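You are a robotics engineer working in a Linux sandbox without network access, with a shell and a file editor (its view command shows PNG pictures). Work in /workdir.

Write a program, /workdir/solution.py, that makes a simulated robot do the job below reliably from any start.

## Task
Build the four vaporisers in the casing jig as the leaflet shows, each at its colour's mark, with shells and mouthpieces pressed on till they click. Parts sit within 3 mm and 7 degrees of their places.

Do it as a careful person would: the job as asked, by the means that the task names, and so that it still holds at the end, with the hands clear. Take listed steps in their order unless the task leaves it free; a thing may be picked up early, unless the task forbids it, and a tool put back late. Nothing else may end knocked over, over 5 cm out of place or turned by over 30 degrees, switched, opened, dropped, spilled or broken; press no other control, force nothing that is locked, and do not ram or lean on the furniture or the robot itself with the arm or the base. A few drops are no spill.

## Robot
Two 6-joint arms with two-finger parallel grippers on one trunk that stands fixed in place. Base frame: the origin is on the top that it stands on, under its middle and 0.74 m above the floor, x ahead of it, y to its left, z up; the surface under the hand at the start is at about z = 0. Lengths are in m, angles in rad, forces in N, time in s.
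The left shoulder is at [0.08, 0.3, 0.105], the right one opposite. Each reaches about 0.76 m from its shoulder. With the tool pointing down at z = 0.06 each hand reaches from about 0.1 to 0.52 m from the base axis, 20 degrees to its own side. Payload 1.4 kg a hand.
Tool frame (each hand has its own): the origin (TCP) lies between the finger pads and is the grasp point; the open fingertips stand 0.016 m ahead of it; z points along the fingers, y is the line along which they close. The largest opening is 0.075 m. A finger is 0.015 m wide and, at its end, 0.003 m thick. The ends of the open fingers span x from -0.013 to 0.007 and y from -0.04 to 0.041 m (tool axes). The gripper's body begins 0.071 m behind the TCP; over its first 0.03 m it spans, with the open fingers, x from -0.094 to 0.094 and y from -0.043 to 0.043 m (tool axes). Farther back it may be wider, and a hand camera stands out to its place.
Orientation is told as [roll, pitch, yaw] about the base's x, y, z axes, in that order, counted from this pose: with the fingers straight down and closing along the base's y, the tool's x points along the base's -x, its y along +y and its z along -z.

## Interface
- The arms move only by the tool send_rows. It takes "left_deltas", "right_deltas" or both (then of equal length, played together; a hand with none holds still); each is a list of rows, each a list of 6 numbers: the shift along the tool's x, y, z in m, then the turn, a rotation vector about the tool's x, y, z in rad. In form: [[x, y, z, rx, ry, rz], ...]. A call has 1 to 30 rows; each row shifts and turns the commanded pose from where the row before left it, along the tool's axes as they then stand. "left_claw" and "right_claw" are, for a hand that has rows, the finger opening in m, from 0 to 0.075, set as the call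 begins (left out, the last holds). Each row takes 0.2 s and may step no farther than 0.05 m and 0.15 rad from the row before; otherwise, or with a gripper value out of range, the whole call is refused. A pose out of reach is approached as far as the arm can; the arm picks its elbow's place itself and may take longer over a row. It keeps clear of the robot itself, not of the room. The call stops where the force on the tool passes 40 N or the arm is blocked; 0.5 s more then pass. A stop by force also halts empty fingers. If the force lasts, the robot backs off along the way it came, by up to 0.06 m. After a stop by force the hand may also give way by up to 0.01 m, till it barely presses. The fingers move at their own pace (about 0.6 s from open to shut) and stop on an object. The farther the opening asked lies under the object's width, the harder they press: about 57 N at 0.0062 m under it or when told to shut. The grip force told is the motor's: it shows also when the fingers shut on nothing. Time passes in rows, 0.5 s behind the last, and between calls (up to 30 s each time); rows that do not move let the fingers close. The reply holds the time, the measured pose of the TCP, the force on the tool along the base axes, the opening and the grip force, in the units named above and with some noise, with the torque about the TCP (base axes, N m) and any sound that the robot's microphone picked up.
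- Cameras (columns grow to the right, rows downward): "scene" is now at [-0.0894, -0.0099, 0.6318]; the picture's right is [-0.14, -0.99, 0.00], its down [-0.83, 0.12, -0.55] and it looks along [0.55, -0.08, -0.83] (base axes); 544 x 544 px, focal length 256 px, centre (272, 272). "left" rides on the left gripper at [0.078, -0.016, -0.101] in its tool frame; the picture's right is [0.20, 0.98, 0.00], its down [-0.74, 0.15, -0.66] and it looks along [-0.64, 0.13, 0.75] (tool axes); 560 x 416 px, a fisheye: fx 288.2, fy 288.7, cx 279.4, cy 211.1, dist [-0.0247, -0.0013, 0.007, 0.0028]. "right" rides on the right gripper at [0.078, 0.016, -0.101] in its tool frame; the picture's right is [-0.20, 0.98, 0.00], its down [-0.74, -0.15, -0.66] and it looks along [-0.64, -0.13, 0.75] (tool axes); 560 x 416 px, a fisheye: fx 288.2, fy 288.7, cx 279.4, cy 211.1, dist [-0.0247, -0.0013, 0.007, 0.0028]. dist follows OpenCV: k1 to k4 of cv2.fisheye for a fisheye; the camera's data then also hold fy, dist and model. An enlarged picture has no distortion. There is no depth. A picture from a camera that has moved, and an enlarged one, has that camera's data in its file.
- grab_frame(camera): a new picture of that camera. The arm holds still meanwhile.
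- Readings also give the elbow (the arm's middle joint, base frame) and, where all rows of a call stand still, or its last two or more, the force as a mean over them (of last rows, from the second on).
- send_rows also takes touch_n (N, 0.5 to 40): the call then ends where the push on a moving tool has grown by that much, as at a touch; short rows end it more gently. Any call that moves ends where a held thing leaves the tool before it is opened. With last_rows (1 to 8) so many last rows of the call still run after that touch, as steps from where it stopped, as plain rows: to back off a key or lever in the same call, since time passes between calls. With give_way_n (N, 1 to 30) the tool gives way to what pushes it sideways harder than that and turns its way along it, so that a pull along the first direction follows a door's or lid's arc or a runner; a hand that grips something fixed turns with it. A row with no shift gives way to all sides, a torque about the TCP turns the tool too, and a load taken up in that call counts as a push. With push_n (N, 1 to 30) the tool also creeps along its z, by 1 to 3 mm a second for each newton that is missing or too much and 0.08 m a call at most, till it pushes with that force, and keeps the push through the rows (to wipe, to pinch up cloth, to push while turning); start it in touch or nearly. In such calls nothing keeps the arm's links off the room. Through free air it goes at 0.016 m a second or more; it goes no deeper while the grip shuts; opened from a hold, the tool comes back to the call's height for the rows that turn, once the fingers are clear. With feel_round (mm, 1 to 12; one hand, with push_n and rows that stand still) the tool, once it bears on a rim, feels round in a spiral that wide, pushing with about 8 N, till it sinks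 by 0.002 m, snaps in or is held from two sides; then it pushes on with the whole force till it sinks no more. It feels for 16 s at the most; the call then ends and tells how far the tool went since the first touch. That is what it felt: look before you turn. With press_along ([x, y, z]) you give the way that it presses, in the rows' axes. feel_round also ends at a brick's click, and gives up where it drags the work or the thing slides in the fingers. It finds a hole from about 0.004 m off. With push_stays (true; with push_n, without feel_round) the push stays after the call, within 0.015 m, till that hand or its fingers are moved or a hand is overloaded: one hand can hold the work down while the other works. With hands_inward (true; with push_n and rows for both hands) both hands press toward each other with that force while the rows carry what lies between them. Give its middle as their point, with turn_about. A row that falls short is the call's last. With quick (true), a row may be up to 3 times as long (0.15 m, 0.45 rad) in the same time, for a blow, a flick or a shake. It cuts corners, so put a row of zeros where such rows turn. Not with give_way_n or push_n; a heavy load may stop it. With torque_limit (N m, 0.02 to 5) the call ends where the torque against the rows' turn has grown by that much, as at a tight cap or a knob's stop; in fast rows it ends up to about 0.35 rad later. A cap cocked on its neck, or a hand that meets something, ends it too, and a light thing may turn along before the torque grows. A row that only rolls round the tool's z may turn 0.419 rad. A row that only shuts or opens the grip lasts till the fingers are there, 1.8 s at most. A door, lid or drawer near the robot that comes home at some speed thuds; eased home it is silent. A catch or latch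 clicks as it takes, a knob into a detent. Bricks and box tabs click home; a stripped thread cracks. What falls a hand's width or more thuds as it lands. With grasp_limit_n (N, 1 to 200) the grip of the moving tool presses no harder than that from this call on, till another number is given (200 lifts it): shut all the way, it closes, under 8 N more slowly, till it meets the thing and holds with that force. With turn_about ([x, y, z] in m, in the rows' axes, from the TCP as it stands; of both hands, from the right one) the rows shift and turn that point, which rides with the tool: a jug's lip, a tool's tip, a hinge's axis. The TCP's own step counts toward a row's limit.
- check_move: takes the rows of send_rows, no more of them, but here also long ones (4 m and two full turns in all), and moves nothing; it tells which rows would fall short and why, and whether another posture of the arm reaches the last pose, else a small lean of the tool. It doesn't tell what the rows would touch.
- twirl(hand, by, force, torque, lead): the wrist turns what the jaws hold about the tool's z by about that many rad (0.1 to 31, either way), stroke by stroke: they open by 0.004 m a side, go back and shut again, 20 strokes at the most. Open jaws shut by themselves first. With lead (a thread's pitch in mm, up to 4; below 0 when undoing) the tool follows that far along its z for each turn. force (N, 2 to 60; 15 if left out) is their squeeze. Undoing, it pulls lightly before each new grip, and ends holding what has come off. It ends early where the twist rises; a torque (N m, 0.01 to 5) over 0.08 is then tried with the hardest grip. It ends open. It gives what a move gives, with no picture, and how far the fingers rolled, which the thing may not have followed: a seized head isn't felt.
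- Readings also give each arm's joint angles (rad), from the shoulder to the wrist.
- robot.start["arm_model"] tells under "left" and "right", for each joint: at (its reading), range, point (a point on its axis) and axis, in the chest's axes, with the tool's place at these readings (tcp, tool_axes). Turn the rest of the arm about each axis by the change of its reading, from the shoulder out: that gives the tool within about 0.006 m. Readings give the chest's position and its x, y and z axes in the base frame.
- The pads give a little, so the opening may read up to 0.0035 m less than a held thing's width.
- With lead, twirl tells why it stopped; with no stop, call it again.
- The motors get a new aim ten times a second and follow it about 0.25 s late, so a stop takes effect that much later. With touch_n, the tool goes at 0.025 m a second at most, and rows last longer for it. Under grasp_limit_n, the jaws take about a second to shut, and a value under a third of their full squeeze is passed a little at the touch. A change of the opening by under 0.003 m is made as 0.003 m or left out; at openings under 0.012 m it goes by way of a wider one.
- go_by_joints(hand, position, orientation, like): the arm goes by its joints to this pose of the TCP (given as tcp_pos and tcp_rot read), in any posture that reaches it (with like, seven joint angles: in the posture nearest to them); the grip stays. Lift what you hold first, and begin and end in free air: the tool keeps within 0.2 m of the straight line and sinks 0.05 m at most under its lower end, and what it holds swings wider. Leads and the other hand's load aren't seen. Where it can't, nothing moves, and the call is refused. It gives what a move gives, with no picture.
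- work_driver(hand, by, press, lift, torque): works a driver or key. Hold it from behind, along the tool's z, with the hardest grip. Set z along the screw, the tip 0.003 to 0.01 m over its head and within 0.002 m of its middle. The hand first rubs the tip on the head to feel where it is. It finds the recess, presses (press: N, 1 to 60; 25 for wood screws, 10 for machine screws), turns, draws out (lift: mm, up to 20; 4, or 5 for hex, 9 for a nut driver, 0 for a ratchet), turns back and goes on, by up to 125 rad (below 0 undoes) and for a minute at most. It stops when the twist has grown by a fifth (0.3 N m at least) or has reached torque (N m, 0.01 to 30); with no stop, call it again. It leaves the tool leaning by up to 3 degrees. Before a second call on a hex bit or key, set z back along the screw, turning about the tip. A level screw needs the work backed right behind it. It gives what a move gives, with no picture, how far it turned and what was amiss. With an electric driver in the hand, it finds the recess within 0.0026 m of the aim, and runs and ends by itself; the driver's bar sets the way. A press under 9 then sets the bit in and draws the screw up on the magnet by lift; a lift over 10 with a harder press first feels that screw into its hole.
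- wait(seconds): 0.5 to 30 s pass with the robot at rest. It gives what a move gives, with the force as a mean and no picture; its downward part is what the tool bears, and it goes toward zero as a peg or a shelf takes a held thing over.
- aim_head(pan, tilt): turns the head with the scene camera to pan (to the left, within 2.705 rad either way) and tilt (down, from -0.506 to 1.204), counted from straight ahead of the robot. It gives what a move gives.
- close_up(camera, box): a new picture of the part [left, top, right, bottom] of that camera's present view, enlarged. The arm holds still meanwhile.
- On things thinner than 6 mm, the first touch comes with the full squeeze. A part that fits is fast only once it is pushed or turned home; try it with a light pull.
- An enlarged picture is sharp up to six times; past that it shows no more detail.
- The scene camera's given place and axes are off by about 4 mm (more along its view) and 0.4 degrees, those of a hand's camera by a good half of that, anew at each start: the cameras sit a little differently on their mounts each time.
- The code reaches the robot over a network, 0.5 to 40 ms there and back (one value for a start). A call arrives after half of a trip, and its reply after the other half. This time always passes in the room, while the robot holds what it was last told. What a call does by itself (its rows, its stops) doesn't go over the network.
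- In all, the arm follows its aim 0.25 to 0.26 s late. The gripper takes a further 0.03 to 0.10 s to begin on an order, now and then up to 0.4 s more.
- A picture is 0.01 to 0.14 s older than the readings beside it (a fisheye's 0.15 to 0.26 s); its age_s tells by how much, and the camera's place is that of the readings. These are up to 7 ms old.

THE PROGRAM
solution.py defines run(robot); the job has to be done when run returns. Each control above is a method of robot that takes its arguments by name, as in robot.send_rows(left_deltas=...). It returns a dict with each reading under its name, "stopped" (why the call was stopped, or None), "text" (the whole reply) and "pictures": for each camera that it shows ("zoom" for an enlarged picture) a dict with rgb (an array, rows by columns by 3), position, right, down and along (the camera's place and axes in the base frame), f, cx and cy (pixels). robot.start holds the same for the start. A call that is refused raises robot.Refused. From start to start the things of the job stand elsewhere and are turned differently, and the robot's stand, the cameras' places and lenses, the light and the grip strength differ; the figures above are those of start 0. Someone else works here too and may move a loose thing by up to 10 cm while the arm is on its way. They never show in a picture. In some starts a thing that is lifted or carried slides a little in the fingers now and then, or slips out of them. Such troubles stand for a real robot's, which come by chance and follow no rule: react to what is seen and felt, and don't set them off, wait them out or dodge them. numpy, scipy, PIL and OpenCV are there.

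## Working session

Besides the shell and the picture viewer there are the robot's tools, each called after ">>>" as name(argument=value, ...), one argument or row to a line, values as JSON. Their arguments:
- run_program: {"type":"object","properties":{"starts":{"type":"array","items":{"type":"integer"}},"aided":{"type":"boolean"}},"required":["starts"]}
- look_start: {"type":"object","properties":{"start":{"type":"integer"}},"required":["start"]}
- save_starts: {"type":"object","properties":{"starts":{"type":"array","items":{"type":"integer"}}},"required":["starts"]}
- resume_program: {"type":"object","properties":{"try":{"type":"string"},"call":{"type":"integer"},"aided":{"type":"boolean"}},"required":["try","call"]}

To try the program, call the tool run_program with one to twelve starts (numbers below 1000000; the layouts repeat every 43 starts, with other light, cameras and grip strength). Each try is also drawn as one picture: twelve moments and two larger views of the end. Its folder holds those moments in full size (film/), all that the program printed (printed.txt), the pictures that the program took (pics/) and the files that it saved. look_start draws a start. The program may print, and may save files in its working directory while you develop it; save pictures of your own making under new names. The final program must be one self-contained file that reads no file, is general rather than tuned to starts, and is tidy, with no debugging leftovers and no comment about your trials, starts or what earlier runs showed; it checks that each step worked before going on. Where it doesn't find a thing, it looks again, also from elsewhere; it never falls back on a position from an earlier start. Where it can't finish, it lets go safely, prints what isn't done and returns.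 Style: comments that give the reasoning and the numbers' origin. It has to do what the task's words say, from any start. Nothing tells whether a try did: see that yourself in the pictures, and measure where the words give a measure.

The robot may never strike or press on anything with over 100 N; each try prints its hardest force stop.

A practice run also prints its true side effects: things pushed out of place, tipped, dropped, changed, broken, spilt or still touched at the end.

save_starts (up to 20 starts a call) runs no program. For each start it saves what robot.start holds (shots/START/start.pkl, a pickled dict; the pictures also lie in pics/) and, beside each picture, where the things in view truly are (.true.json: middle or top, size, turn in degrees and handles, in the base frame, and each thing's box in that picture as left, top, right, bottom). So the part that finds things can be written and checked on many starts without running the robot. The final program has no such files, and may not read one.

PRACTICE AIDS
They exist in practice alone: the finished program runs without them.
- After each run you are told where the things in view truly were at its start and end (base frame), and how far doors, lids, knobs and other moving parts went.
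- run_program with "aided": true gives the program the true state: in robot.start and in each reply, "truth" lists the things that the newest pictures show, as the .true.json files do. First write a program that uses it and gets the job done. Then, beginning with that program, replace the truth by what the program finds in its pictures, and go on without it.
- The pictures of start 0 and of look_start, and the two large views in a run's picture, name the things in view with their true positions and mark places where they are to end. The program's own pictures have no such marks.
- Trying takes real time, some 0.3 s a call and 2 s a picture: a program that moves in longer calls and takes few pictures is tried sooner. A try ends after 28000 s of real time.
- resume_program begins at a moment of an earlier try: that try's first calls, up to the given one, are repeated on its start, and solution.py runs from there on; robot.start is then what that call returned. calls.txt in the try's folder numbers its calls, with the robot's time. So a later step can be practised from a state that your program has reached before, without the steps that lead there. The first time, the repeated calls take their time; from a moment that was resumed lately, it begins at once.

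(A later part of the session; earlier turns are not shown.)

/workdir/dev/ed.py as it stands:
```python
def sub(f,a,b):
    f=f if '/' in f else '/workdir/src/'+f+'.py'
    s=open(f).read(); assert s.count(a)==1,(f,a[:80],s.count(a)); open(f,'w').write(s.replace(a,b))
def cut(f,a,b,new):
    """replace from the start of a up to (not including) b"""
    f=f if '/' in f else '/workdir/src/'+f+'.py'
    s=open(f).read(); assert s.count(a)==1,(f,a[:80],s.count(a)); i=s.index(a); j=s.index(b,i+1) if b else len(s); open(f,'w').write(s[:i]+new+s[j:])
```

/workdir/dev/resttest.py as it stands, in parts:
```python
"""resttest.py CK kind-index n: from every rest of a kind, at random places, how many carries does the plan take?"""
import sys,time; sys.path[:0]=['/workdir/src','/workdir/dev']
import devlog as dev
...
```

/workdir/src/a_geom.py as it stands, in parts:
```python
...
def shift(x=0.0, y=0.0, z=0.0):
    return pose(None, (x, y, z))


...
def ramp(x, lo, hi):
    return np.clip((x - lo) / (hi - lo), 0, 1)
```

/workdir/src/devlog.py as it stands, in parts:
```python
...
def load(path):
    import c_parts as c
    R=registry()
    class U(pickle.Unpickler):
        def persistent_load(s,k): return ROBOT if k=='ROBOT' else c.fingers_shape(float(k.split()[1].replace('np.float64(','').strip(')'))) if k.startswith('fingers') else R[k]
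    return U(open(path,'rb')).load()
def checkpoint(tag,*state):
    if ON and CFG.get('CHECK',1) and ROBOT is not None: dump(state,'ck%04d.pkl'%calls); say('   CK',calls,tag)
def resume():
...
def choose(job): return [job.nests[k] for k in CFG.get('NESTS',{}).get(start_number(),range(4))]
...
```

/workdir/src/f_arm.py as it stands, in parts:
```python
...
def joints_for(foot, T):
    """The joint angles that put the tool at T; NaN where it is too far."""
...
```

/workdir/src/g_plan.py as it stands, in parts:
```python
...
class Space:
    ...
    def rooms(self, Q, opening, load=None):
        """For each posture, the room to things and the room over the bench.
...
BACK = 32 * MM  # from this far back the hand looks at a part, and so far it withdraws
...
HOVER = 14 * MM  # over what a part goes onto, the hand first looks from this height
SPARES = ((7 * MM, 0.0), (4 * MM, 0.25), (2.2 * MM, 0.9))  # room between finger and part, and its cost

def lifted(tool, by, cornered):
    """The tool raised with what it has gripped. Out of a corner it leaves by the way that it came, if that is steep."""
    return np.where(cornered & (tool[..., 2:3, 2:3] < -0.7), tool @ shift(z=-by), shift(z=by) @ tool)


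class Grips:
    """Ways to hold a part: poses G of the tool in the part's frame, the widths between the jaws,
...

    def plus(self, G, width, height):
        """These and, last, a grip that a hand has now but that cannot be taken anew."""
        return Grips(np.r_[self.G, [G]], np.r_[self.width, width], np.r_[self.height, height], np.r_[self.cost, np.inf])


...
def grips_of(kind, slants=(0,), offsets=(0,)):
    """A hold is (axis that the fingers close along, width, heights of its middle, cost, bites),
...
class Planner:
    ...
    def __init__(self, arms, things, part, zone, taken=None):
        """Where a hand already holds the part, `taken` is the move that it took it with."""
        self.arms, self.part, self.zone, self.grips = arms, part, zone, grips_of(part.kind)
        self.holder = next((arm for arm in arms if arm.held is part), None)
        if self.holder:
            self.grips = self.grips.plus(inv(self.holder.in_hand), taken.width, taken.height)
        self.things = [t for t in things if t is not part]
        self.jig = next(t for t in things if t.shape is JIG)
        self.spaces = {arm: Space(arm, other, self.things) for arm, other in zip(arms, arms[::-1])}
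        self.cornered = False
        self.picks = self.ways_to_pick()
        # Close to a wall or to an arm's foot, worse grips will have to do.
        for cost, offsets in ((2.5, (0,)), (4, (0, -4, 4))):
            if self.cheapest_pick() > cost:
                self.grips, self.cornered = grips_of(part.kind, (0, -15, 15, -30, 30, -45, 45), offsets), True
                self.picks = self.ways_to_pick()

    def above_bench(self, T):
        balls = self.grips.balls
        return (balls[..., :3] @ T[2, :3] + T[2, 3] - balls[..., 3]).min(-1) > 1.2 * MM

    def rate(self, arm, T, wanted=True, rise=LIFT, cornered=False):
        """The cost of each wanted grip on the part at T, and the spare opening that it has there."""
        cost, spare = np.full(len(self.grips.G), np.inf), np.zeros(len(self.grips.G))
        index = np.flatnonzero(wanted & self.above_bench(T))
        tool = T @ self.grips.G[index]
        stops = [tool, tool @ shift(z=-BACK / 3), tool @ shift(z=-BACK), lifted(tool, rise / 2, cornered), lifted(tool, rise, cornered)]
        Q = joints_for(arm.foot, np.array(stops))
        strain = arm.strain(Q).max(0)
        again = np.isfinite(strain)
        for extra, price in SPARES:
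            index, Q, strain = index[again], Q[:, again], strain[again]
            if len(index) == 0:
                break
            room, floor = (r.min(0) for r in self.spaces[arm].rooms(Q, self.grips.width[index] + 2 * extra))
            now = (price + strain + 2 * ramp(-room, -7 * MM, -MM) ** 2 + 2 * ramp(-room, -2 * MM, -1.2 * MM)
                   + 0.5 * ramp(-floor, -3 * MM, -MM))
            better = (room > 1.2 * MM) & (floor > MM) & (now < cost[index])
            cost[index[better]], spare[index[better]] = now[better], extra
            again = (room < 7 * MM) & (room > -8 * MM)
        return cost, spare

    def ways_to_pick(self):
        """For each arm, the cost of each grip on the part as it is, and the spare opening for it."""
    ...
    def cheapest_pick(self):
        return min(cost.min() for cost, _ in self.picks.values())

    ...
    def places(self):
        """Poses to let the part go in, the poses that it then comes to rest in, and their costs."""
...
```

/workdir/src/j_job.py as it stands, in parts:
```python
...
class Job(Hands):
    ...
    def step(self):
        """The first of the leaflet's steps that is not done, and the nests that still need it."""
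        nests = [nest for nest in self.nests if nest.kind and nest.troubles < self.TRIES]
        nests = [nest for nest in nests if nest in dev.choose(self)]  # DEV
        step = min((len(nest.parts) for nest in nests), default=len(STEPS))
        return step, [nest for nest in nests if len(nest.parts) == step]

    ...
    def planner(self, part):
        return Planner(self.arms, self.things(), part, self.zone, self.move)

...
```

```bash
cd /tmp/x_start23 && cat > /tmp/rep23b.py <<'E'
import sys,time,resource,tracemalloc,functools
sys.path.insert(0,'/workdir/src')
import devlog as dev, g_plan as g, numpy as np
job=dev.load(sys.argv[1])[0]
stat={}
def wrap(cls,name):
    f=getattr(cls,name)
    def w(*a,**k):
        r0=resource.getrusage(0).ru_maxrss/1024; t=time.time(); out=f(*a,**k); r1=resource.getrusage(0).ru_maxrss/1024
        s=stat.setdefault(name,[0,0,0]); s[0]+=1; s[1]+=time.time()-t; s[2]+=r1-r0
        return out
    setattr(cls,name,w)
for n in ('rate','table','by_way_of','builds','ways_to_pick','above_bench'): wrap(g.Planner,n)
wrap(g.Space,'rooms'); wrap(g.Space,'from_robot'); wrap(g,'grips_of'); wrap(g,'joints_for'); wrap(g,'room_among')
t=time.time(); m=job.choose(job.step()[1])[0]
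print('%.1f s'%(time.time()-t),'rss',resource.getrusage(0).ru_maxrss/1024,m.cost,m.cornered)
for k,v in stat.items(): print(k,v[0],'%.1f s  +%.0f MB'%(v[1],v[2]))
p=job.planner(m.part); print(len(p.grips.G),len(p.places[0]),p.grips.family.max()+1,p.grips.balls.shape)
E
export OMP_NUM_THREADS=1 OPENBLAS_NUM_THREADS=1; timeout 500 python3 /tmp/rep23b.py /workdir/runs/030_start23/ck0575.pkl 2>&1 | tail -n 20
```

```text
60.5 s rss 2847.609375 7.369413434953581 True
grips_of 3 5.2 s  +23 MB
above_bench 26 0.8 s  +0 MB
joints_for 30 1.8 s  +0 MB
from_robot 62 9.3 s  +75 MB
room_among 94 37.7 s  +2653 MB
rooms 31 47.8 s  +2728 MB
rate 14 48.3 s  +2728 MB
ways_to_pick 3 10.2 s  +1142 MB
builds 1 37.7 s  +1587 MB
table 4 3.6 s  +0 MB
by_way_of 1 7.5 s  +0 MB
22290 2268 960 (22290, 111, 4)
```

```bash
cd /workdir && cat dev/ed.py && cat > /tmp/e1.py <<'E'
import sys; sys.path.insert(0,'/workdir/dev')
from ed import *
sub('g_plan','''    def plus(self, G, width, height):
        """These and, last, a grip that a hand has now but that cannot be taken anew."""
        return Grips(np.r_[self.G, [G]], np.r_[self.width, width], np.r_[self.height, height], np.r_[self.cost, np.inf])
''','''    def plus(self, G, width, height, cost):
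        """These grips and, after them, some more."""
        return Grips(np.r_[self.G, G], np.r_[self.width, width], np.r_[self.height, height], np.r_[self.cost, cost])
''')
sub('g_plan','''        if self.holder:
            self.grips = self.grips.plus(inv(self.holder.in_hand), taken.width, taken.height)
''','''        if self.holder:  # the grip that it has now cannot be taken anew
            self.grips = self.grips.plus([inv(self.holder.in_hand)], taken.width, taken.height, np.inf)
''')
sub('g_plan','''        for cost, offsets in ((2.5, (0,)), (4, (0, -4, 4))):
            if self.cheapest_pick() > cost:
                self.grips, self.cornered = grips_of(part.kind, (0, -15, 15, -30, 30, -45, 45), offsets), True
                self.picks = self.ways_to_pick()
''','''        for bearable, slants, offsets in ((2.5, SLANTS, (0,)), (4, (0, *SLANTS), (-4, 4))):
            if self.cheapest_pick() > bearable:
                self.cornered = True
                self.add_grips(grips_of(part.kind, slants, offsets))

    def add_grips(self, more):
        """Adds those of many more grips that can be had on the part as it is."""
        known, self.grips = self.grips, more
        can = np.isfinite([cost for cost, _ in self.ways_to_pick().values()]).any(0)
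        self.grips = known.plus(more.G[can], more.width[can], more.height[can], more.cost[can])
        self.picks = self.ways_to_pick()
''')
sub('g_plan','''SPARES = ((7 * MM''','''SLANTS = (-15, 15, -30, 30, -45, 45)  # degrees; see grips_of
SPARES = ((7 * MM''')
cut('g_plan','''        index = np.flatnonzero(wanted & self.above_bench(T))
''','''        return cost, spare

    def ways_to_pick''','''        every = np.flatnonzero(wanted & self.above_bench(T))
        for index in np.array_split(every, 1 + len(every) // 300):  # in batches, to spare memory
            tool = T @ self.grips.G[index]
            stops = [tool, tool @ shift(z=-BACK / 3), tool @ shift(z=-BACK),
                     lifted(tool, rise / 2, cornered), lifted(tool, rise, cornered)]
            Q = joints_for(arm.foot, np.array(stops))
            strain = arm.strain(Q).max(0)
            again = np.isfinite(strain)
            for extra, price in SPARES:
                index, Q, strain = index[again], Q[:, again], strain[again]
                if len(index) == 0:
                    break
                room, floor = (r.min(0) for r in self.spaces[arm].rooms(Q, self.grips.width[index] + 2 * extra))
                now = (price + strain + 2 * ramp(-room, -7 * MM, -MM) ** 2 + 2 * ramp(-room, -2 * MM, -1.2 * MM)
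                       + 0.5 * ramp(-floor, -3 * MM, -MM))
                better = (room > 1.2 * MM) & (floor > MM) & (now < cost[index])
                cost[index[better]], spare[index[better]] = now[better], extra
                again = (room < 7 * MM) & (room > -8 * MM)
''')
E
cp -r src hist/src_0050; python3 /tmp/e1.py; grep -n "def rate" -A28 src/g_plan.py; grep -n "\.plus(\|grips_of" src/*.py dev/*.py | grep -v "^src/g_plan"
```

```text
def sub(f,a,b):
    f=f if '/' in f else '/workdir/src/'+f+'.py'
    s=open(f).read(); assert s.count(a)==1,(f,a[:80],s.count(a)); open(f,'w').write(s.replace(a,b))
def cut(f,a,b,new):
    """replace from the start of a up to (not including) b"""
    f=f if '/' in f else '/workdir/src/'+f+'.py'
    s=open(f).read(); assert s.count(a)==1,(f,a[:80],s.count(a)); i=s.index(a); j=s.index(b,i+1) if b else len(s); open(f,'w').write(s[:i]+new+s[j:])
312:    def rate(self, arm, T, wanted=True, rise=LIFT, cornered=False):
313-        """The cost of each wanted grip on the part at T, and the spare opening that it has there."""
314-        cost, spare = np.full(len(self.grips.G), np.inf), np.zeros(len(self.grips.G))
315-        every = np.flatnonzero(wanted & self.above_bench(T))
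316-        for index in np.array_split(every, 1 + len(every) // 300):  # in batches, to spare memory
317-            tool = T @ self.grips.G[index]
318-            stops = [tool, tool @ shift(z=-BACK / 3), tool @ shift(z=-BACK),
319-                     lifted(tool, rise / 2, cornered), lifted(tool, rise, cornered)]
320-            Q = joints_for(arm.foot, np.array(stops))
321-            strain = arm.strain(Q).max(0)
322-            again = np.isfinite(strain)
323-            for extra, price in SPARES:
324-                index, Q, strain = index[again], Q[:, again], strain[again]
325-                if len(index) == 0:
326-                    break
327-                room, floor = (r.min(0) for r in self.spaces[arm].rooms(Q, self.grips.width[index] + 2 * extra))
328-                now = (price + strain + 2 * ramp(-room, -7 * MM, -MM) ** 2 + 2 * ramp(-room, -2 * MM, -1.2 * MM)
329-                       + 0.5 * ramp(-floor, -3 * MM, -MM))
330-                better = (room > 1.2 * MM) & (floor > MM) & (now < cost[index])
331-                cost[index[better]], spare[index[better]] = now[better], extra
332-                again = (room < 7 * MM) & (room > -8 * MM)
333-        return cost, spare
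334-
335-    def ways_to_pick(self):
336-        """For each arm, the cost of each grip on the part as it is, and the spare opening for it."""
337-        picks, G = {}, self.grips.G
338-        for arm in self.arms:
339-            if self.holder:
340-                picks[arm] = np.where(np.isinf(self.grips.cost) & (arm is self.holder), 0, np.inf), np.zeros(len(G))
dev/plantest.py:11:for k in STEPS: grips_of(k)
```

```bash
cd /tmp/x_start23 && export OMP_NUM_THREADS=1 OPENBLAS_NUM_THREADS=1; timeout 500 python3 /tmp/rep23b.py /workdir/runs/030_start23/ck0575.pkl 2>&1 | tail -n 20; cd /workdir; python3 - <<'E'
import sys,time,resource; sys.path.insert(0,'src')
from g_plan import *
for k in STEPS:
    t=time.time(); print(k.name,len(grips_of(k).G),len(grips_of(k,SLANTS,(0,)).G),len(grips_of(k,(0,*SLANTS),(-4,4)).G),'%.1f'%(time.time()-t),resource.getrusage(0).ru_maxrss//1024)
E
cat dev/resttest.py
```

```text
12.1 s rss 529.640625 7.369413434953581 True
grips_of 3 3.0 s  +23 MB
above_bench 34 0.1 s  +0 MB
joints_for 46 0.3 s  +0 MB
from_robot 136 1.4 s  +32 MB
room_among 205 6.5 s  +379 MB
rooms 68 8.1 s  +411 MB
rate 22 8.2 s  +411 MB
ways_to_pick 5 6.7 s  +411 MB
builds 1 1.1 s  +0 MB
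table 4 0.6 s  +0 MB
by_way_of 1 1.3 s  +0 MB
1732 2268 255 (1732, 111, 4)
end cap 316 948 2678 1.0 120
core 1440 4320 11518 2.6 252
shell 1680 5752 14858 3.3 388
top seal 468 2124 5184 2.2 388
mouthpiece 742 2364 6302 2.1 394
"""resttest.py CK kind-index n: from every rest of a kind, at random places, how many carries does the plan take?"""
import sys,time; sys.path[:0]=['/workdir/src','/workdir/dev']
import devlog as dev
from j_job import *
job=dev.load('/workdir/runs/'+sys.argv[1])[0]; rng=np.random.default_rng(1)
for a in job.arms: a.barred=np.zeros((0,6)); a.held=None
for ki in sys.argv[2].split(','):
  kind=STEPS[int(ki)]
  for p in job.parts: p.T=None; p.failed=[]
  nest=job.nests[1]; nest.parts=[]
  for k in STEPS[:int(ki)]:
    p=next(p for p in job.parts if nest.takes(p)); p.T=nest.seats(k)[0]; nest.parts.append(p)
  part=next(p for p in job.parts if nest.takes(p))
  for R,u in kind.rests[int(sys.argv[4]) if len(sys.argv)>4 else 0:]:
    out=[]
    for _ in range(int(sys.argv[3])):
        while True:
            xy=rng.uniform([0.12,-0.45],[0.48,0.3]); part.T=None
            if job.zone((*xy,0),0.03) and room_among(job.things(),np.array([[*xy,0.005,0.04]]))[0]>0: break
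        part.T=resting(part.shape,rz(rng.uniform(0,6.3))@R,xy); s=''
        for n in range(5):
            m=job.planner(part).to_seat(nest.seats(kind))
            if np.isinf(m.cost): s+='X'; break
            if m.rest is None: s+='!'; break
            s+='%.0f>'%np.degrees(np.arccos(np.clip(m.target[2,2],-1,1))); part.T=m.rest
        out.append(s)
    print(kind.name,R[2].round(2),out,flush=True)
```

```bash
cd /workdir && sed -i 's|1 + len(every) // 300|1 + len(every) // 100|' src/g_plan.py && sed -i "s|say('   CK',calls,tag)|say('   CK',calls,tag,'%d MB'%(__import__('resource').getrusage(0).ru_maxrss/1024))|" src/devlog.py && cd /tmp/x_start23 && export OMP_NUM_THREADS=1 OPENBLAS_NUM_THREADS=1; timeout 500 python3 /tmp/rep23b.py /workdir/runs/030_start23/ck0575.pkl 2>&1 | head -n 1; cd /workdir; for s in 20 21 22 24 25 26 27; do echo "== $s"; grep -E "TROUBLE" runs/030_start$s/dev.txt | cut -c1-150; done
```

```text
14.6 s rss 426.20703125 7.369413434953581 True
== 20
 142  273 TROUBLE the yellow end cap is not where it was seen
== 21
 418  738 TROUBLE the fingers missed the core
 635 1159 TROUBLE the purple shell does not sit in the fingers as it should
1579 2810 TROUBLE the blue mouthpiece slipped out of the right hand
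== 22
 146  279 TROUBLE the purple end cap slipped out of the left hand
 169  322 TROUBLE the blue end cap slipped out of the left hand
 421  704 TROUBLE the fingers missed the core
1288 2271 TROUBLE the red mouthpiece slipped out of the left hand
== 24
 359  607 TROUBLE the core slipped out of the right hand
== 25
 880 1531 TROUBLE the purple shell does not go home
 933 1621 TROUBLE the core does not sit in the fingers as it should
 963 1806 TROUBLE the core is not where it was seen
1710 2915 TROUBLE the blue mouthpiece is not where it was seen
== 26
 195  402 TROUBLE no free way for the left arm
== 27
1013 1925 TROUBLE the top seal is not where it was seen
```

```bash
cd /workdir && cat src/i_hands.py
```

```text
from h_bench import *  # DEV


# ---------------------------------------------------------------------------
# Handling: taking a part, setting it down, and building it in.
# ---------------------------------------------------------------------------
# Where a part that catches on an edge is tried next, in mm along and across the camera's
# view. Along it the pictures tell least.
PECKS = np.array([(0, 0), (0, 0), (1.2, 0), (-1.2, 0), (0, 0.9), (0, -0.9), (2.3, 0), (-2.3, 0),
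                  (1.2, 1.2), (-1.2, -1.2), (1.2, -1.2), (-1.2, 1.2)]) * MM


class Hands(Bench):
    # -- Loose parts ------------------------------------------------------------

    def fit_loose(self, arm, part, margin):
        view = arm.look(apply(part.T, part.shape.corners), margin)
        T, others = part.T, self.near(part.middle, part)
        if not part.kind.symmetric:
            marks = [facing(view, part, arm.find(view, part.shape, way, part.doubt, others, trust=np.inf),
                            others + arm.screens()) for way in (T, T @ HALF_TURN)]
            dev.say("   facing %.2f %.2f" % tuple(marks))  # DEV
            T = T @ HALF_TURN if marks[1] > marks[0] + 0.03 else T
        fit = arm.find(view, part.shape, T, part.doubt, others, trust=0.75)
        if part.kind is SHELL and band_wrong(view, part, fit.world, others + arm.screens()):
            T = fit.world @ shift(z=LENGTH * MM) @ pose(rx(np.pi))
            fit = arm.find(view, part.shape, T, part.doubt, others, trust=np.inf)
        dev.fit(view, fit, part.name)  # DEV
        dev.say("   sharp %.2f surprise %.1f" % (fit.sharpness, fit.surprise), dev.six(gap(T, fit.world)))  # DEV
        return fit

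    def sight(self, arm, part, margin=16 * MM, least=0.45):
        """Finds where this arm will meet a loose part. One that lies as was thought mostly has a support
        of 0.75 or more; otherwise it is sought all round that place, in any pose. If nothing better
        turns up, the `least` will do: white on white, half of an outline is not to be seen."""
        believed = Thing(part.name, part.shape, part.T)
        fit = self.fit_loose(arm, part, margin)
        if fit.support < 0.75:
            view = arm.look(apply(part.T, part.shape.corners), 70 * MM)
            for askew in (False, True):
                part.lose(believed.middle)
                self.search(view, self.robot_screens() + arm.screens(), norm(believed.middle - view.C[:3, 3]), [part], askew)
                dev.scene(view, [part], self.parts)  # DEV
                if part.T is not None:
                    fit = max(fit, self.fit_loose(arm, part, margin), key=lambda f: f.sharpness)
                if fit.support > 0.75:
                    break
        if fit.support < least:
            self.distrust(part, believed)
            raise Trouble(f"the {part.name} is not where it was seen")
        part.T, part.doubt = fit.world, fit.doubt + spread(1, 0.5)

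    # -- The part in the hand ---------------------------------------------------

    def feel_load(self, arm, view, others):
        """Measures how the held part sits in the fingers; True if it is seen there.

        It can slide down between them, and swing a little about the line that they close along. But
        it seldom does, while glossy sides and a white ground often make a wrong pose fit fairly well:
        so the pose that it had is given up only for one that fits clearly better.
        """
        M, back = inv(arm.mount), inv(view.C)
        others = [(t.shape, back @ t.T) for t in others] + [(arm.screens()[0].shape, M)]
        pinch, R = TIP / 2 * UP, turn6(M[:3, :3])
        down = np.r_[-arm.tool[2, :3] * [1, 0, 1], 0, 0, 0]

        def fit_from(start, T, shifts, turns, slide, slack):
            lever = np.eye(6)
            lever[:3, 3:] = -skew(T[:3, 3] - pinch)
            prior = lever @ spread(shifts, turns) @ lever.T + np.outer(down, down) * slide ** 2
            return Fit(view, arm.load, M @ T, R @ prior @ R.T, others, slack, M @ start)

        def swung(degrees):
            return shift(*pinch) @ pose(ry(degrees * DEG)) @ shift(*-pinch) @ arm.in_hand

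        # Each fit is tied to the grip, since errors along the line of sight would add up from fit to fit.
        tries = ((1 * MM,) if arm.seen_well else (1 * MM, 2 * MM, 5 * MM))
        fit = max((fit_from(arm.in_hand, arm.gripped, [1, 0.5, 1], [1, 2, 1], MM, slack) for slack in tries),
                  key=lambda f: f.evidence)
        if fit.support < 0.8:
            starts = [nudge(arm.in_hand, down * by * MM) for by in (0, 2, 4, 8)] + [swung(a) for a in (-7, 7)]
            moved = max((fit_from(T, arm.in_hand, [1.5, 0.5, 1.5], [1, 5, 1], 5 * MM, slack)
                         for T in starts for slack in (2 * MM, 6 * MM)[:1 + (T is starts[0])]), key=lambda f: f.evidence)
            dev.say("   still %.2f %.2f %.0f moved %.2f %.2f %.0f" % (fit.support, fit.sharpness, fit.evidence, moved.support, moved.sharpness, moved.evidence), dev.six(gap(fit.T, moved.T)))  # DEV
            if moved.support > 0.6 and moved.evidence > fit.evidence + 0.15 * max(fit.count, 100):
                fit, arm.gripped, arm.seen_well = moved, arm.mount @ moved.T, 0.0
        dev.say("   in hand", dev.six(gap(arm.gripped, arm.mount @ fit.T)), "step", dev.six(gap(arm.in_hand, arm.mount @ fit.T)), "sharp %.2f" % fit.sharpness)  # DEV
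        view.load_fit = fit  # DEV
        seen = fit.support > (0.35 if arm.seen_well else 0.5)
        if seen and fit.sharpness > arm.seen_well - 0.12:
            arm.in_hand, arm.seen_well = arm.mount @ fit.T, max(arm.seen_well, fit.sharpness)
        return seen

    def check_load(self, arm):
        view = arm.look(apply(arm.carried, arm.load.corners), 14 * MM)
        seen = self.feel_load(arm, view, self.near(arm.tool[:3, 3]))
        dev.fit(view, view.load_fit, "held")  # DEV
        return seen

    @staticmethod
    def shifted(move, times=1):
        """Whether the part has moved in the fingers by more than the move's clearances allow for."""
        return not move.begun and not within(move.G, inv(move.arm.in_hand), TIP * UP, times * 4 * MM, times * 6)

    def take(self, move):
        """Grips and lifts a part; leaves it alone if it turns out to lie otherwise than was planned for."""
        arm, part, planned = move.arm, move.part, move.part.T
        tool = planned @ move.G
        try:
            if move.cornered:  # the robot's guard reckons with the opening as it is
                arm.stay(opening=move.opening)
            self.go(arm, tool @ shift(z=-BACK), tool, lifted(tool, LIFT, move.cornered), opening=move.opening)
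        except Barred:
            return
        self.sight(arm, part)
        if not within(planned, part.T, part.shape.centre, 7 * MM, 9):
            return
        tool = part.T @ move.G
        blocked = (arm.line(tool @ shift(z=-0.8 * BACK), tool @ shift(z=-2 * MM), step=8 * MM) or norm(arm.force) > 9
                   or arm.settle(tool, 0.7 * MM))
        if not blocked:
            pinched = inv(arm.tool) @ part.T @ shift(z=move.height)
            dev.say("   closing", dev.six(gap(inv(move.G), inv(arm.tool) @ part.T)), arm.force)  # DEV
            arm.stay(opening=0.0, grasp_limit_n=part.kind.squeeze)
        width = arm.read("gripper_width")
        dev.say("   width %.1f of %.1f" % (width / MM, move.width / MM), arm.read("grasp_force"), arm.force)  # DEV
        slant = wrap(np.arctan2(move.G[1, 1], move.G[0, 1]), np.pi)
        turned = 5 * DEG < abs(slant) < 85 * DEG and width < 0.75 * move.width
        if blocked or not move.width / (3 if turned else 2) < width < move.width + 3 * MM:
            arm.stay(opening=move.opening)
            arm.line(arm.tool @ shift(z=-BACK), step=8 * MM, rest=1)
            part.doubt = part.doubt + spread([2, 2, 0], [0, 0, 2])
            raise Trouble(f"the fingers missed the {part.name}")
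        # The jaws have centred the part and squared it up between them.
        meant = inv(move.G) @ shift(z=move.height)
        arm.gripped = nudge(meant, gap(meant, pinched) * [1, 0, 1, 0, 1, 0]) @ shift(z=-move.height)
        if turned:  # gripped at a slant, it has swung round till its flat sides lie on the pads
            arm.gripped, move.width = arm.gripped @ pose(rz(slant - np.sign(slant) * np.pi / 2)), width + MM
        arm.held, arm.in_hand, arm.seen_well = part, arm.gripped, 0.0
        if not move.begun:
            arm.line(lifted(arm.tool, LIFT, move.cornered), step=8 * MM, rest=1)
            if not self.check_load(arm):
                raise Trouble(f"the {part.name} does not sit in the fingers as it should")

    @staticmethod
    def let_go(move):
        arm = move.arm
        move.part.T, arm.held = arm.carried, None
        arm.stay(opening=move.release)
        if arm.read("gripper_width") < move.release - 2 * MM:  # a finger bears on something and would drag it along
            arm.stay(opening=move.width + 2 * MM)
        arm.line(arm.tool @ shift(z=-BACK), step=8 * MM, rest=1)

    def set_down(self, move):
        """Lowers the held part till it touches, lets it go, and sees how it has come to rest."""
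        arm, part = move.arm, move.part
        tool = move.target @ inv(arm.in_hand)
        self.go(arm, shift(z=LIFT) @ tool, tool)
        height = 3 * MM if self.check_load(arm) else LIFT
        if self.shifted(move):
            return
        dev.checkpoint("over place " + part.name, self)  # DEV
        over = shift(z=height) @ move.target @ inv(arm.in_hand)
        if not (arm.line(over, step=8 * MM) or norm(arm.force) > 9 or arm.settle(over, 1.5 * MM)):
            arm.sink(arm.tool, np.arange(2 * MM, height + 12 * MM, 1.5 * MM), 2.5)
        arm.ease()
        self.let_go(move)
        part.T, part.doubt, part.clicked = move.rest, spread([2.5, 2.5, 0.7], [1, 1, 4]), False
        part.carries += 1
        self.sight(arm, part, 25 * MM, 0.35)

    def abandon(self, arm):
        """The last resort: lowers the held part onto whatever is under it, and opens the hand."""
        part = arm.held
        low = min(apply(arm.carried, arm.load.corners)[:, 2].min(), arm.tool[2, 3])
        arm.line(shift(z=-low - 5 * MM) @ arm.tool, step=5 * MM, touch_n=8)
        arm.held = None
        part.lose(arm.carried[:3, 3])
        arm.stay(opening=arm.read("gripper_width") + 12 * MM)
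        arm.line(shift(z=LIFT) @ arm.tool @ shift(z=-BACK), step=8 * MM, rest=1)

    # -- Parts in the jig -------------------------------------------------------

    def view_nest(self, arm, nest, points):
        """A picture with the jig in it, which tells where the camera truly is. Returns it with the
        move from true poses to the poses that this arm has to go to for them."""
        view = arm.look(np.vstack([points, nest.T[:3, 3]]), 42 * MM)
        fit = arm.find(view, JIG, self.jig.T, np.zeros((6, 6)), self.things(self.jig))
        view.jig_fit = fit  # DEV
        dev.say("   jig", dev.six(gap(self.jig.T, fit.world)), "sd", dev.six(np.sqrt(np.diag(fit.doubt))))  # DEV
        local = fit.world @ inv(self.jig.T) if fit.support > 0.5 else np.eye(4)
        view.C = inv(local) @ view.C
        view.screens = [Thing(t.name, t.shape, inv(local) @ t.T) for t in arm.screens()]
        return view, local

    def measure(self, view, nest, part, T, doubt, slack=4 * MM):
        """Fits a part that stands in a nest; doubt is in its own axes."""
        inside = nest.parts[2] if part.kind is SEAL else None
        others = [Thing(t.name, open_shell(t.paint), t.T) if t is inside else t for t in self.near(T[:3, 3], part)]
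        R = turn6(T[:3, :3])
        fit = locate(view, part.shape, T, R @ doubt @ R.T + spread(0.25, 0.15), others + view.screens, slack)
        if part.kind is CORE:
            fit.mark = facing(view, part, fit, others + view.screens)
        return fit

    def seated(self, view, nest, part):
        """Whether a part sits in its place in the nest; if so, notes just how."""
        kind, seat = part.kind, nest.seats(part.kind)[0]
        doubt = spread([0.8, 0.6, 0.8], [0.6, 0.6, 1.5]) if kind is CORE else spread(1, [0.7, 0.7, 2.5])
        fit = self.measure(view, nest, part, seat, doubt)
        dev.fit(view, [view.jig_fit, fit], "built")  # DEV
        dev.say("   built", dev.own(seat, fit.world), "mark %.2f" % fit.mark, dev.truth(part.name))  # DEV
        # Much of a core's outline is white on white.
        if fit.support < (0.42 if kind is CORE else 0.55) or not within(seat, fit.world, part.shape.centre, 3.5 * MM, 6):
            return False
        if shows_through(view, part.shape, fit, self.jig, self.near(seat[:3, 3], part) + view.screens) > 0.55:
            return False
        if kind is CORE and fit.mark < max(self.measure(view, nest, part, seat @ HALF_TURN, doubt).mark - 0.1, -0.5):
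            return False
        part.T = shift(z=seat[2, 3] - fit.world[2, 3]) @ fit.world
        part.doubt = spread([0.5, 0.5, 0.8], [0.3, 0.3, 0.8])
        return True

    def refit(self, view, nest, base, move):
        """The pose of a built part that the held one is about to go onto."""
        if move.part.kind is SHELL and base.kind is CAP and move.arm.carried[2, 3] < 45 * MM:
            return base.T  # close under the shell too little of the cap is seen
        fit = self.measure(view, nest, base, base.T, base.doubt)
        view.fits.append(fit)  # DEV
        dev.say("   base", dev.six(gap(base.T, fit.world)))  # DEV
        if fit.count > 80 and fit.support < 0.3 and not move.begun:
            dev.fit(view, view.fits, "aim")  # DEV
            raise Trouble(f"the {base.name} is no longer in its place")
        if base.kind is CAP and fit.support > 0.7:  # it has 1.5 mm of play in the nest, and may have been pushed
            base.T = shift(z=base.T[2, 3] - fit.world[2, 3]) @ fit.world
        return fit.world if fit.support > 0.55 else base.T

    def aim(self, move, nest, lips):
        """Looks at the held part and at what it goes onto. For each of the lips, returns the pose
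        that this arm has to bring it down towards for it to pass."""
        arm, kind = move.arm, move.part.kind
        view, local = self.view_nest(arm, nest, apply(arm.carried, arm.load.corners))
        if not self.feel_load(arm, view, self.near(nest.T[:3, 3])):
            raise Trouble(f"the {move.part.name} does not sit in the fingers as it should")
        view.fits = [view.jig_fit, view.load_fit]  # DEV
        goals = {}
        for lip in lips:
            edge = nest.T @ shift(z=lip)
            # A shell goes over the core, which may lean, and only then onto the cap.
            base = next((part for part in nest.parts[2::-1] if kind is not SHELL or lip > 0.02 or part.kind is CAP), None)
            if base:
                edge = self.refit(view, nest, base, move) @ shift(z=kind.level + lip - base.kind.level)
            goals[lip] = local @ shift(z=edge[2, 3] - lip - nest.T[2, 3]) @ nest.under(edge, move.target)
        dev.fit(view, view.fits, "aim")  # DEV
        return goals

    @staticmethod
    def fingers_down(move, lip):
        """The height of the held part at which the opened fingers come level with the lip."""
        fingers = placed(inv(move.arm.in_hand), hand_balls(move.release, 1))
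        return lip - (fingers[:, 2] - fingers[:, 3]).min()

    def depths(self, move, lip):
        """The steps down from 2 mm over a lip: short ones past it, then on till the part must have met
        its seat. Fingers that open inside the shell wedge in it, so with a seal they stay over its rim."""
        kind, end = move.part.kind, -4.5 * MM
        if lip != kind.lips[-1]:
            end = lip - 7.5 * MM
        elif kind is SEAL:
            end = max(self.fingers_down(move, lip) + MM, -MM)
        steps, total = np.r_[3, 4.5, 6, 8:30:2] * MM, lip + 2 * MM - end
        return [*steps[steps < total - 0.7 * MM], total]

    @staticmethod
    def press(arm, point):
        """Presses harder and harder till it clicks; True if it has. Such fits take up to 30 N."""
        for _ in range(14):
            if "snap" in arm.sounds or arm.force[2] > 34 or arm.bear(point, 4):
                break
            dev.say("      press", dev.six(gap(pose(arm.carried[:3, :3], point), arm.carried)), arm.force.round(1), arm.sounds)  # DEV
        return "snap" in arm.sounds

    def pass_lip(self, move, nest, goals, lips):
        """Brings the held part down past the first of its lips; past the last, on till it is home."""
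        arm, kind = move.arm, move.part.kind
        lip, last = lips[0], len(lips) == 1
        for tried, peck in enumerate(PECKS):
            height = gap(goals[lip], arm.carried)[2]
            if tried == 0 and height < lip - 2 * MM:  # it was gripped where it already stood
                met = not last or arm.sink(arm.tool, np.arange(2 * MM, max(height, 0) + 5 * MM, 2 * MM))
            else:
                if height < lip - 2 * MM:
                    arm.line(shift(z=lip - height) @ arm.tool, step=4 * MM)
                guard = dict(touch_n=12) if height > lip + 30 * MM else {}
                if arm.line(shift(z=lip + 4 * MM) @ goals[lip] @ inv(arm.in_hand), step=5 * MM, rest=1, **guard):
                    break
                if tried < 2 or tried % 2 == 0:
                    goals.update(self.aim(move, nest, lips))
                    if self.shifted(move, 2):
                        break
                along = unit((goals[lip] - arm.camera())[:3, 3] * [1, 1, 0])
                offset = peck[0] * along + peck[1] * np.cross(UP, along) + (lip + 2 * MM) * UP
                over = shift(*offset) @ goals[lip] @ inv(arm.in_hand)
                if arm.line(over) or arm.settle(over):
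                    break
                dev.say("   peck", tried, dev.own(goals[lip], arm.carried), arm.force)  # DEV
                met = arm.sink(over, self.depths(move, lip), 3.5 if last else 6)
            height = gap(goals[lip], arm.carried)[2]
            dev.say("   lowered", met, "lip %.1f" % (lip / MM), dev.own(goals[lip], arm.carried), arm.force)  # DEV
            # Heights are seen to about 2 mm, so a stop that is less far past the lip may be on it.
            past = lip - 4 * MM
            if last:
                past = min(lip - 2.3 * MM, (2.6 if kind.clicks and tried < 4 and not move.begun else 5) * MM)
            if kind is CAP and tried:  # the fingers may have stopped it, on the nest's rim
                past = max(past, self.fingers_down(move, lip) + MM)
            if not met or height < past:
                if not last and met:
                    arm.ease()
                if not (last and kind.clicks) or self.press(arm, goals[lip][:3, 3]):
                    return
                break  # it has slid in the fingers by now, or it is wedged
            arm.ease()
        raise Trouble(f"the {move.part.name} does not go home")

    def build_in(self, move, nest):
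        """Puts the held part in its place, lets it go and checks it."""
        arm, part, kind = move.arm, move.part, move.part.kind
        if not move.begun:
            self.go(arm, shift(z=kind.rise + HOVER) @ move.target @ inv(arm.in_hand))
        dev.checkpoint("hover " + part.name, self)  # DEV
        try:
            goals = self.aim(move, nest, kind.lips)
            if self.shifted(move):
                return
            arm.sounds = []
            for k in range(len(kind.lips)):
                self.pass_lip(move, nest, goals, kind.lips[k:])
        except Trouble:
            nest.doubtful = True
            if arm.held:
                arm.ease()
                height = gap(move.target, arm.carried)[2]
                # Pulled off again, it might take the others along; let go, it finds its own way straight.
                if kind.clicks and not move.begun and height < 0.8 * kind.lips[0] - 2 * MM:
                    self.let_go(move)
                    part.lose()
                else:
                    arm.line(shift(z=kind.rise + HOVER - height) @ arm.tool, step=6 * MM, rest=1)
            raise
        part.clicked = kind.clicks
        arm.ease()
        dev.versus(arm, "in")  # DEV
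        self.let_go(move)
        view, _ = self.view_nest(arm, nest, apply(move.target, part.shape.corners))
        if not self.seated(view, nest, part):
            nest.doubtful = True
            part.lose()
            raise Trouble(f"the {part.name} is not seen in its place")
        nest.parts.append(part)
        dev.checkpoint("built " + part.name, self)  # DEV

    def inspect(self, nest):
        """Finds out with a hand's camera what truly stands in a nest. A part is taken to have left
        its place only if two views say so."""
        kind = nest.kind or MOUTHPIECE
        corners = apply(nest.seats(kind)[0], next(iter(kind.shapes.values())).corners)
        points = np.vstack([corners[::len(corners) // 30], apply(self.jig.T, JIG.points[::40])])
        others = [t for t in self.things(self.jig) if t not in nest.parts]
        for last in (False, True):
            arm = self.go_and_see(corners.mean(0), (0.17, 0.22), points, self.rng.random(len(points)), others)
            if arm is None:
                raise Trouble("no hand can look at the jig")
            view, _ = self.view_nest(arm, nest, corners)
            part = next((p for p in self.missing() if nest.takes(p)), None)
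            if part and self.on_its_way(view, nest, part):
                break
            if not nest.parts or self.seated(view, nest, nest.parts[-1]):
                if part is None or last:
                    break
            elif last:
                nest.parts.pop().lose()
                while nest.parts and not self.seated(view, nest, nest.parts[-1]):
                    nest.parts.pop().lose()
        nest.doubtful = False

    def on_its_way(self, view, nest, part):
        """Seeks a missing part in its seat and on the way down to it; True if it is there."""
        kind = part.kind
        if self.seated(view, nest, part):
            if part.clicked or not kind.clicks:
                nest.parts.append(part)
            return True
        heights = np.arange(3 * MM, kind.lips[0] + 4 * MM, (3 + 3 * (kind is SHELL)) * MM)
        ways = [pose(rx(a * DEG)) @ turn for a in ((0,) if kind is SHELL else (0, 15, -15))
                for turn in [np.eye(4), HALF_TURN][:2 - kind.symmetric]]
        fits = [self.measure(view, nest, part, nest.seats(kind)[0] @ shift(z=height) @ way, spread(2.5, 6), 5 * MM)
                for height in heights for way in ways]
        fit = max(fits, key=lambda f: f.sharpness + f.mark)
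        dev.fit(view, fit, "on its way")  # DEV
        dev.say("   at", dev.own(nest.seats(kind)[0], fit.world))  # DEV
        if fit.support > 0.7:
            part.T, part.doubt, part.clicked = fit.world, spread(1.5, 2), False
        return fit.support > 0.7
```

```bash
cd /workdir && awk '$1>=825 && $1<=1060' runs/030_start25/dev.txt | cut -c1-170 | grep -v "   jig (" | head -n 120
```

```text
 830 1454    in hand (0.3 1.1 2.5)mm (-0.9 1.3 -0.0)deg step (-0.0 0.3 0.8)mm (-0.1 0.3 0.1)deg sharp 0.87
 830 1454    #111 held sup 0.99 n 136
 830 1454    CK 595 over place purple shell
 833 1458       sink 2.0 (-0.4 -0.2 -1.2)mm (-0.0 -0.1 -0.0)deg [ 0.  -0.3  1.1]
 834 1459       sink 3.5 (-0.5 -0.6 -2.7)mm (0.0 -0.1 -0.0)deg [-0.3  0.8  0.4]
 835 1460       sink 5.0 (-0.5 -0.3 -4.1)mm (-0.0 -0.1 -0.0)deg [ 1.1 -0.1  2.2]
 836 1461       sink 6.5 (-0.5 -0.4 -4.7)mm (-0.2 0.1 0.1)deg [-1.   0.   1.9]
 836 1462       sink 8.0 (-0.8 -0.4 -4.7)mm (-0.5 0.3 0.0)deg [3.1 0.2 4.1]
 840 1467    band 0.57 0.47
 840 1467    #112 purple shell sup 0.87 n 239
 840 1467    sharp 0.67 surprise 8.4 (-5.6 -5.7 -3.4)mm (-5.8 5.1 -2.2)deg
 840 1469 MOVE purple shell right cost 1.0 width 38 height 48 lean 12 final
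 850 1478    band 0.00 0.00
 850 1478    #113 purple shell sup 0.48 n 289
 850 1478    sharp 0.34 surprise 4.2 (5.4 -0.8 2.4)mm (-0.8 -1.1 0.4)deg
 850 1481 found purple shell [374. -19.  37.] tilt 1 
 850 1481    #114 scene; missing []
 850 1483    band 0.00 0.62
 850 1483    #115 purple shell sup 0.89 n 293
 850 1483    sharp 0.79 surprise 1.2 (0.9 -0.0 -0.7)mm (-0.3 -0.5 -0.9)deg
 850 1485 MOVE purple shell right cost 0.6 width 38 height 60 lean 12 final
 855 1489    band 0.00 0.77
 855 1489    #116 purple shell sup 0.96 n 289
 855 1489    sharp 0.83 surprise 1.2 (0.9 -0.6 -0.1)mm (0.1 0.1 -0.1)deg
 857 1491    closing (-0.3 0.2 0.0)mm (-0.1 0.0 0.0)deg [-0.3 -0.8  0.5]
 859 1492    width 36.7 of 38.0 54.3 [0.74 0.58 1.54]
 860 1496    in hand (-0.4 0.3 -1.1)mm (-0.5 0.2 -0.0)deg step (-0.4 0.3 -1.1)mm (-0.5 0.2 -0.0)deg sharp 0.80
 860 1496    #117 held sup 0.93 n 272
 860 1497    carry 11 rows, top 232
 864 1500    CK 623 hover purple shell
 864 1502    in hand (-0.6 0.4 -0.8)mm (-0.6 0.2 -0.1)deg step (-0.2 0.2 0.3)mm (-0.1 0.0 -0.0)deg sharp 0.70
 864 1503    base (0.0 -0.1 0.5)mm (-0.3 0.1 0.0)deg
 864 1503    base (-0.3 0.3 -0.5)mm (-0.0 -0.0 0.2)deg
 864 1503    #118 aim sup 0.97 n 429 sup 0.95 n 264 sup 0.76 n 205 sup 0.72 n 129
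 866 1508    in hand (-0.7 0.3 -0.8)mm (-0.5 0.2 -0.1)deg step (-0.1 -0.1 0.1)mm (0.1 -0.0 -0.1)deg sharp 0.74
 866 1509    base (-0.0 -0.0 0.5)mm (-0.2 0.1 0.1)deg
 866 1509    base (0.1 0.1 -0.1)mm (-0.0 0.0 -0.1)deg
 866 1509    #119 aim sup 0.98 n 429 sup 0.96 n 265 sup 0.67 n 114 sup 0.70 n 132
 869 1513    peck 0 (0.7 0.8 65.8)mm (0.2 -0.1 0.1)deg [-0.1  0.1 -0.4]
 870 1515       sink 3.0 (-0.7 0.5 -3.3)mm (0.1 0.3 0.1)deg [ 0.3 -0.3  0.9]
 871 1516       sink 4.5 (-1.5 0.7 -4.7)mm (0.1 0.5 0.1)deg [0.  0.2 1.1]
 872 1517       sink 6.0 (-0.5 0.7 -5.6)mm (0.1 0.1 0.1)deg [1.1 0.2 2.8]
 873 1519       sink 8.0 (2.7 0.6 -6.3)mm (0.1 -0.7 0.1)deg [1.3 0.7 5.2]
 874 1520       sink 9.5 (4.9 0.3 -7.1)mm (0.1 -1.2 0.0)deg [0.7 0.3 7.5]
 874 1520    lowered True lip 63.5 (0.4 -6.3 58.5)mm (-1.2 -0.1 0.0)deg [0.7 0.3 7.5]
 876 1525    ! stopped in row 5 (right hand): the force on the tool changed by as much as was asked; the commanded pose now lies on the row's line, as far along as the to
 880 1531 TROUBLE the purple shell does not go home
 880 1533 REPLAN purple shell right cost 2.9 width 38 height 60 lean 12 via tilt 0 at [370. -20.]
 880 1535    carry 9 rows, top 185
 884 1541    in hand (0.9 -0.1 -1.2)mm (-0.2 1.9 0.1)deg step (1.6 -0.4 -0.4)mm (0.3 1.7 0.2)deg sharp 0.68
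 884 1541    #120 held sup 0.86 n 276
 884 1541    CK 642 over place purple shell
 886 1544       sink 2.0 (0.4 -0.6 -2.4)mm (0.0 -0.0 -0.1)deg [0.7 1.2 0.1]
 887 1545       sink 3.5 (0.4 -0.8 -3.3)mm (0.1 0.0 -0.1)deg [ 0.1 -0.1  3.1]
 891 1550    band 0.00 0.79
 891 1550    #121 purple shell sup 0.86 n 287
 891 1550    sharp 0.73 surprise 1.2 (-1.9 -0.9 -0.6)mm (-0.3 0.1 -0.3)deg
 895 1560 jig support 0.9819853250392909
 895 1560 rack 0.9762273434872275 (0.3 -0.3 -0.1)mm (-0.0 -0.0 -0.1)deg
 895 1561 leaflet 0.9896295240364144 (1.6 -23.5 -0.5)mm (0.0 0.0 0.5)deg
 895 1561 lid 0.9913594104567004 (1.2 -3.0 0.0)mm (0.0 -0.0 -0.1)deg
 895 1561    doubt core 0.10 86 (-3.5 -0.0 -2.1)mm (-1.2 0.1 -0.2)deg
 901 1569    #122 built sup 0.95 n 373 sup 0.16 n 249
 901 1569    built (-0.8 -0.4 -1.6)mm (0.3 -0.6 -0.0)deg mark -0.35 []
 904 1574    #123 built sup 0.94 n 358 sup 0.07 n 261
 904 1574    built (0.6 -0.1 0.3)mm (-0.0 0.1 0.0)deg mark -0.46 []
 904 1574    #124 built sup 0.94 n 358 sup 0.46 n 205
 904 1574    built (2.0 5.5 4.7)mm (-0.7 0.1 1.3)deg mark 0.00 []
 904 1581 found purple end cap [ 308. -306.   18.] tilt 90 
 904 1581 found core [ 346. -306.   13.] tilt 96 
 904 1582    #125 scene; missing []
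 904 1582    CK 667 stock
 904 1596 MOVE core right cost 6.0 width 32 height 57 lean 120 via tilt 86 at [185. -40.]
 928 1612    facing 0.22 0.12
 928 1613    #126 core sup 0.79 n 167
 928 1613    sharp 0.66 surprise 2.7 (-0.1 2.7 4.3)mm (-3.9 4.2 -2.4)deg
 931 1615    closing (-0.5 -0.3 -0.1)mm (0.3 -0.2 -0.1)deg [ 0.2 -1.4  0.3]
 932 1616    width 30.5 of 31.6 54.0 [ 0.05 -0.09 -0.11]
 933 1621    still 0.45 0.35 26 moved 0.45 0.36 27 (0.1 0.1 -0.5)mm (0.1 -0.0 0.1)deg
 933 1621    in hand (0.1 0.9 -0.9)mm (1.3 -0.4 0.2)deg step (0.1 0.9 -0.9)mm (1.3 -0.4 0.2)deg sharp 0.35
 933 1621    #127 held sup 0.45 n 241
 933 1621 TROUBLE the core does not sit in the fingers as it should
 933 1633 REPLAN core right cost 5.1 width 32 height 57 lean 120 via tilt 86 at [185. -40.]
 933 1641    carry 12 rows, top 177
 943 1646    still 0.48 0.36 28 moved 0.47 0.36 28 (0.1 0.1 -0.5)mm (0.1 -0.1 0.2)deg
 943 1646    in hand (0.2 0.9 -1.2)mm (1.3 -0.2 0.1)deg step (0.2 0.9 -1.2)mm (1.3 -0.2 0.1)deg sharp 0.36
 943 1646    #128 held sup 0.48 n 241
 943 1646    CK 680 over place core
 946 1648       sink 2.0 (-0.6 0.8 -1.0)mm (0.1 -0.1 -0.1)deg [ 0.7 -0.7  0.4]
 947 1649       sink 3.5 (-0.8 1.3 -2.4)mm (0.1 -0.1 -0.1)deg [-0.3  0.1  0. ]
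 948 1650       sink 5.0 (0.1 1.1 -4.0)mm (0.1 -0.0 -0.1)deg [ 0.  -1.2  0.4]
 948 1651       sink 6.5 (-0.4 0.3 -6.0)mm (0.1 -0.1 -0.2)deg [0.2 0.6 0.1]
 949 1652       sink 8.0 (0.1 1.1 -7.2)mm (0.1 -0.0 -0.1)deg [ 0.4 -0.7  0. ]
 950 1652       sink 9.5 (0.7 1.3 -9.1)mm (0.1 -0.1 -0.3)deg [-0.1 -0.2 -0.1]
 951 1776       sink 11.0 (0.5 0.9 -10.2)mm (0.1 -0.0 -0.2)deg [-0.7 -0.8  1.2]
 952 1777       sink 12.5 (1.0 0.6 -10.9)mm (0.2 -0.0 -0.2)deg [ 0.3  0.2 -0.3]
 953 1779       sink 14.0 (1.2 1.0 -12.4)mm (0.1 -0.1 -0.3)deg [0.1 1.1 0.3]
 954 1781       sink 15.5 (0.7 0.7 -13.5)mm (0.1 -0.1 -0.3)deg [ 0.2 -0.2 -0.1]
 955 1782       sink 17.0 (0.5 0.6 -15.4)mm (0.1 -0.1 -0.2)deg [-0.4  0.3  0. ]
 956 1784       sink 18.5 (0.3 0.6 -17.1)mm (0.1 -0.1 -0.0)deg [-0.5 -0.3  0.9]
 958 1785       sink 20.0 (0.7 0.0 -17.8)mm (0.1 -0.1 -0.3)deg [ 0.7  0.3 -0.1]
 959 1787       sink 21.5 (0.7 0.8 -18.5)mm (0.1 -0.2 -0.2)deg [ 0.2 -0.4  3.1]
 963 1793    facing -1.10 -1.10
 963 1793    #129 core sup 0.00 n 249
 963 1793    sharp 0.00 surprise 1.2 (1.7 0.5 0.5)mm (0.1 0.8 1.8)deg
 963 1802    #130 scene; missing ['core']
 963 1806    #131 scene; missing ['core']
 963 1806 TROUBLE the core is not where it was seen
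 980 1828 jig support 0.9889581741424868
 980 1829 rack 0.9693544968580589 (0.4 -0.3 -0.1)mm (-0.0 -0.0 -0.1)deg
 980 1829 leaflet 0.9883836587407908 (1.7 -23.5 -0.5)mm (0.0 0.0 0.5)deg
 980 1829 lid 0.992449298162851 (1.1 -3.1 0.1)mm (-0.0 -0.0 -0.1)deg
 980 1829    doubt purple end cap 0.00 66 (0.0 -0.0 -0.0)mm (0.0 0.0 0.0)deg
 988 1836    #132 built sup 0.99 n 345 sup 0.00 n 172
 988 1836    built (-0.2 -0.0 -0.0)mm (-0.0 -0.3 -0.3)deg mark 0.00 []
 988 1836    #133 on its way sup 0.00 n 172
 988 1836    at (0.4 0.2 2.4)mm (-2.0 -0.9 -0.8)deg
 992 1842    #134 built sup 0.99 n 330 sup 0.00 n 180
 992 1842    built (-0.1 -0.2 -0.1)mm (0.0 0.0 0.1)deg mark 0.00 []
 992 1843    #135 on its way sup 0.00 n 179
```

```bash
cd /workdir && grep -h "lowered .* lip 63.5" runs/02[5-9]_*/dev.txt runs/030_*/dev.txt | awk '{print $4}' | sort | uniq -c; for f in runs/02[5-9]_*/dev.txt runs/030_*/dev.txt; do grep -A3 -E "lowered .* lip|TROUBLE" $f | grep -E "lowered|TROUBLE" | grep -A1 "lowered True lip 63.5" | sed "s|^|$(echo $f | cut -c6-16) |" | cut -c1-130 | grep -v -e "--"; done | head -n 90
```

```text
     54 False
      2 True
030_start22  514  870    lowered True lip 63.5 (1.7 3.3 58.7)mm (0.7 -0.4 0.3)deg [ 0.9 -1.1  8.9]
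030_start22  527  890    lowered True lip 7.4 (0.3 -0.1 -0.7)mm (-0.0 -0.1 0.0)deg [ 0.8 -0.9  8.1]
030_start25  874 1520    lowered True lip 63.5 (0.4 -6.3 58.5)mm (-1.2 -0.1 0.0)deg [0.7 0.3 7.5]
030_start25  880 1531 TROUBLE the purple shell does not go home
```

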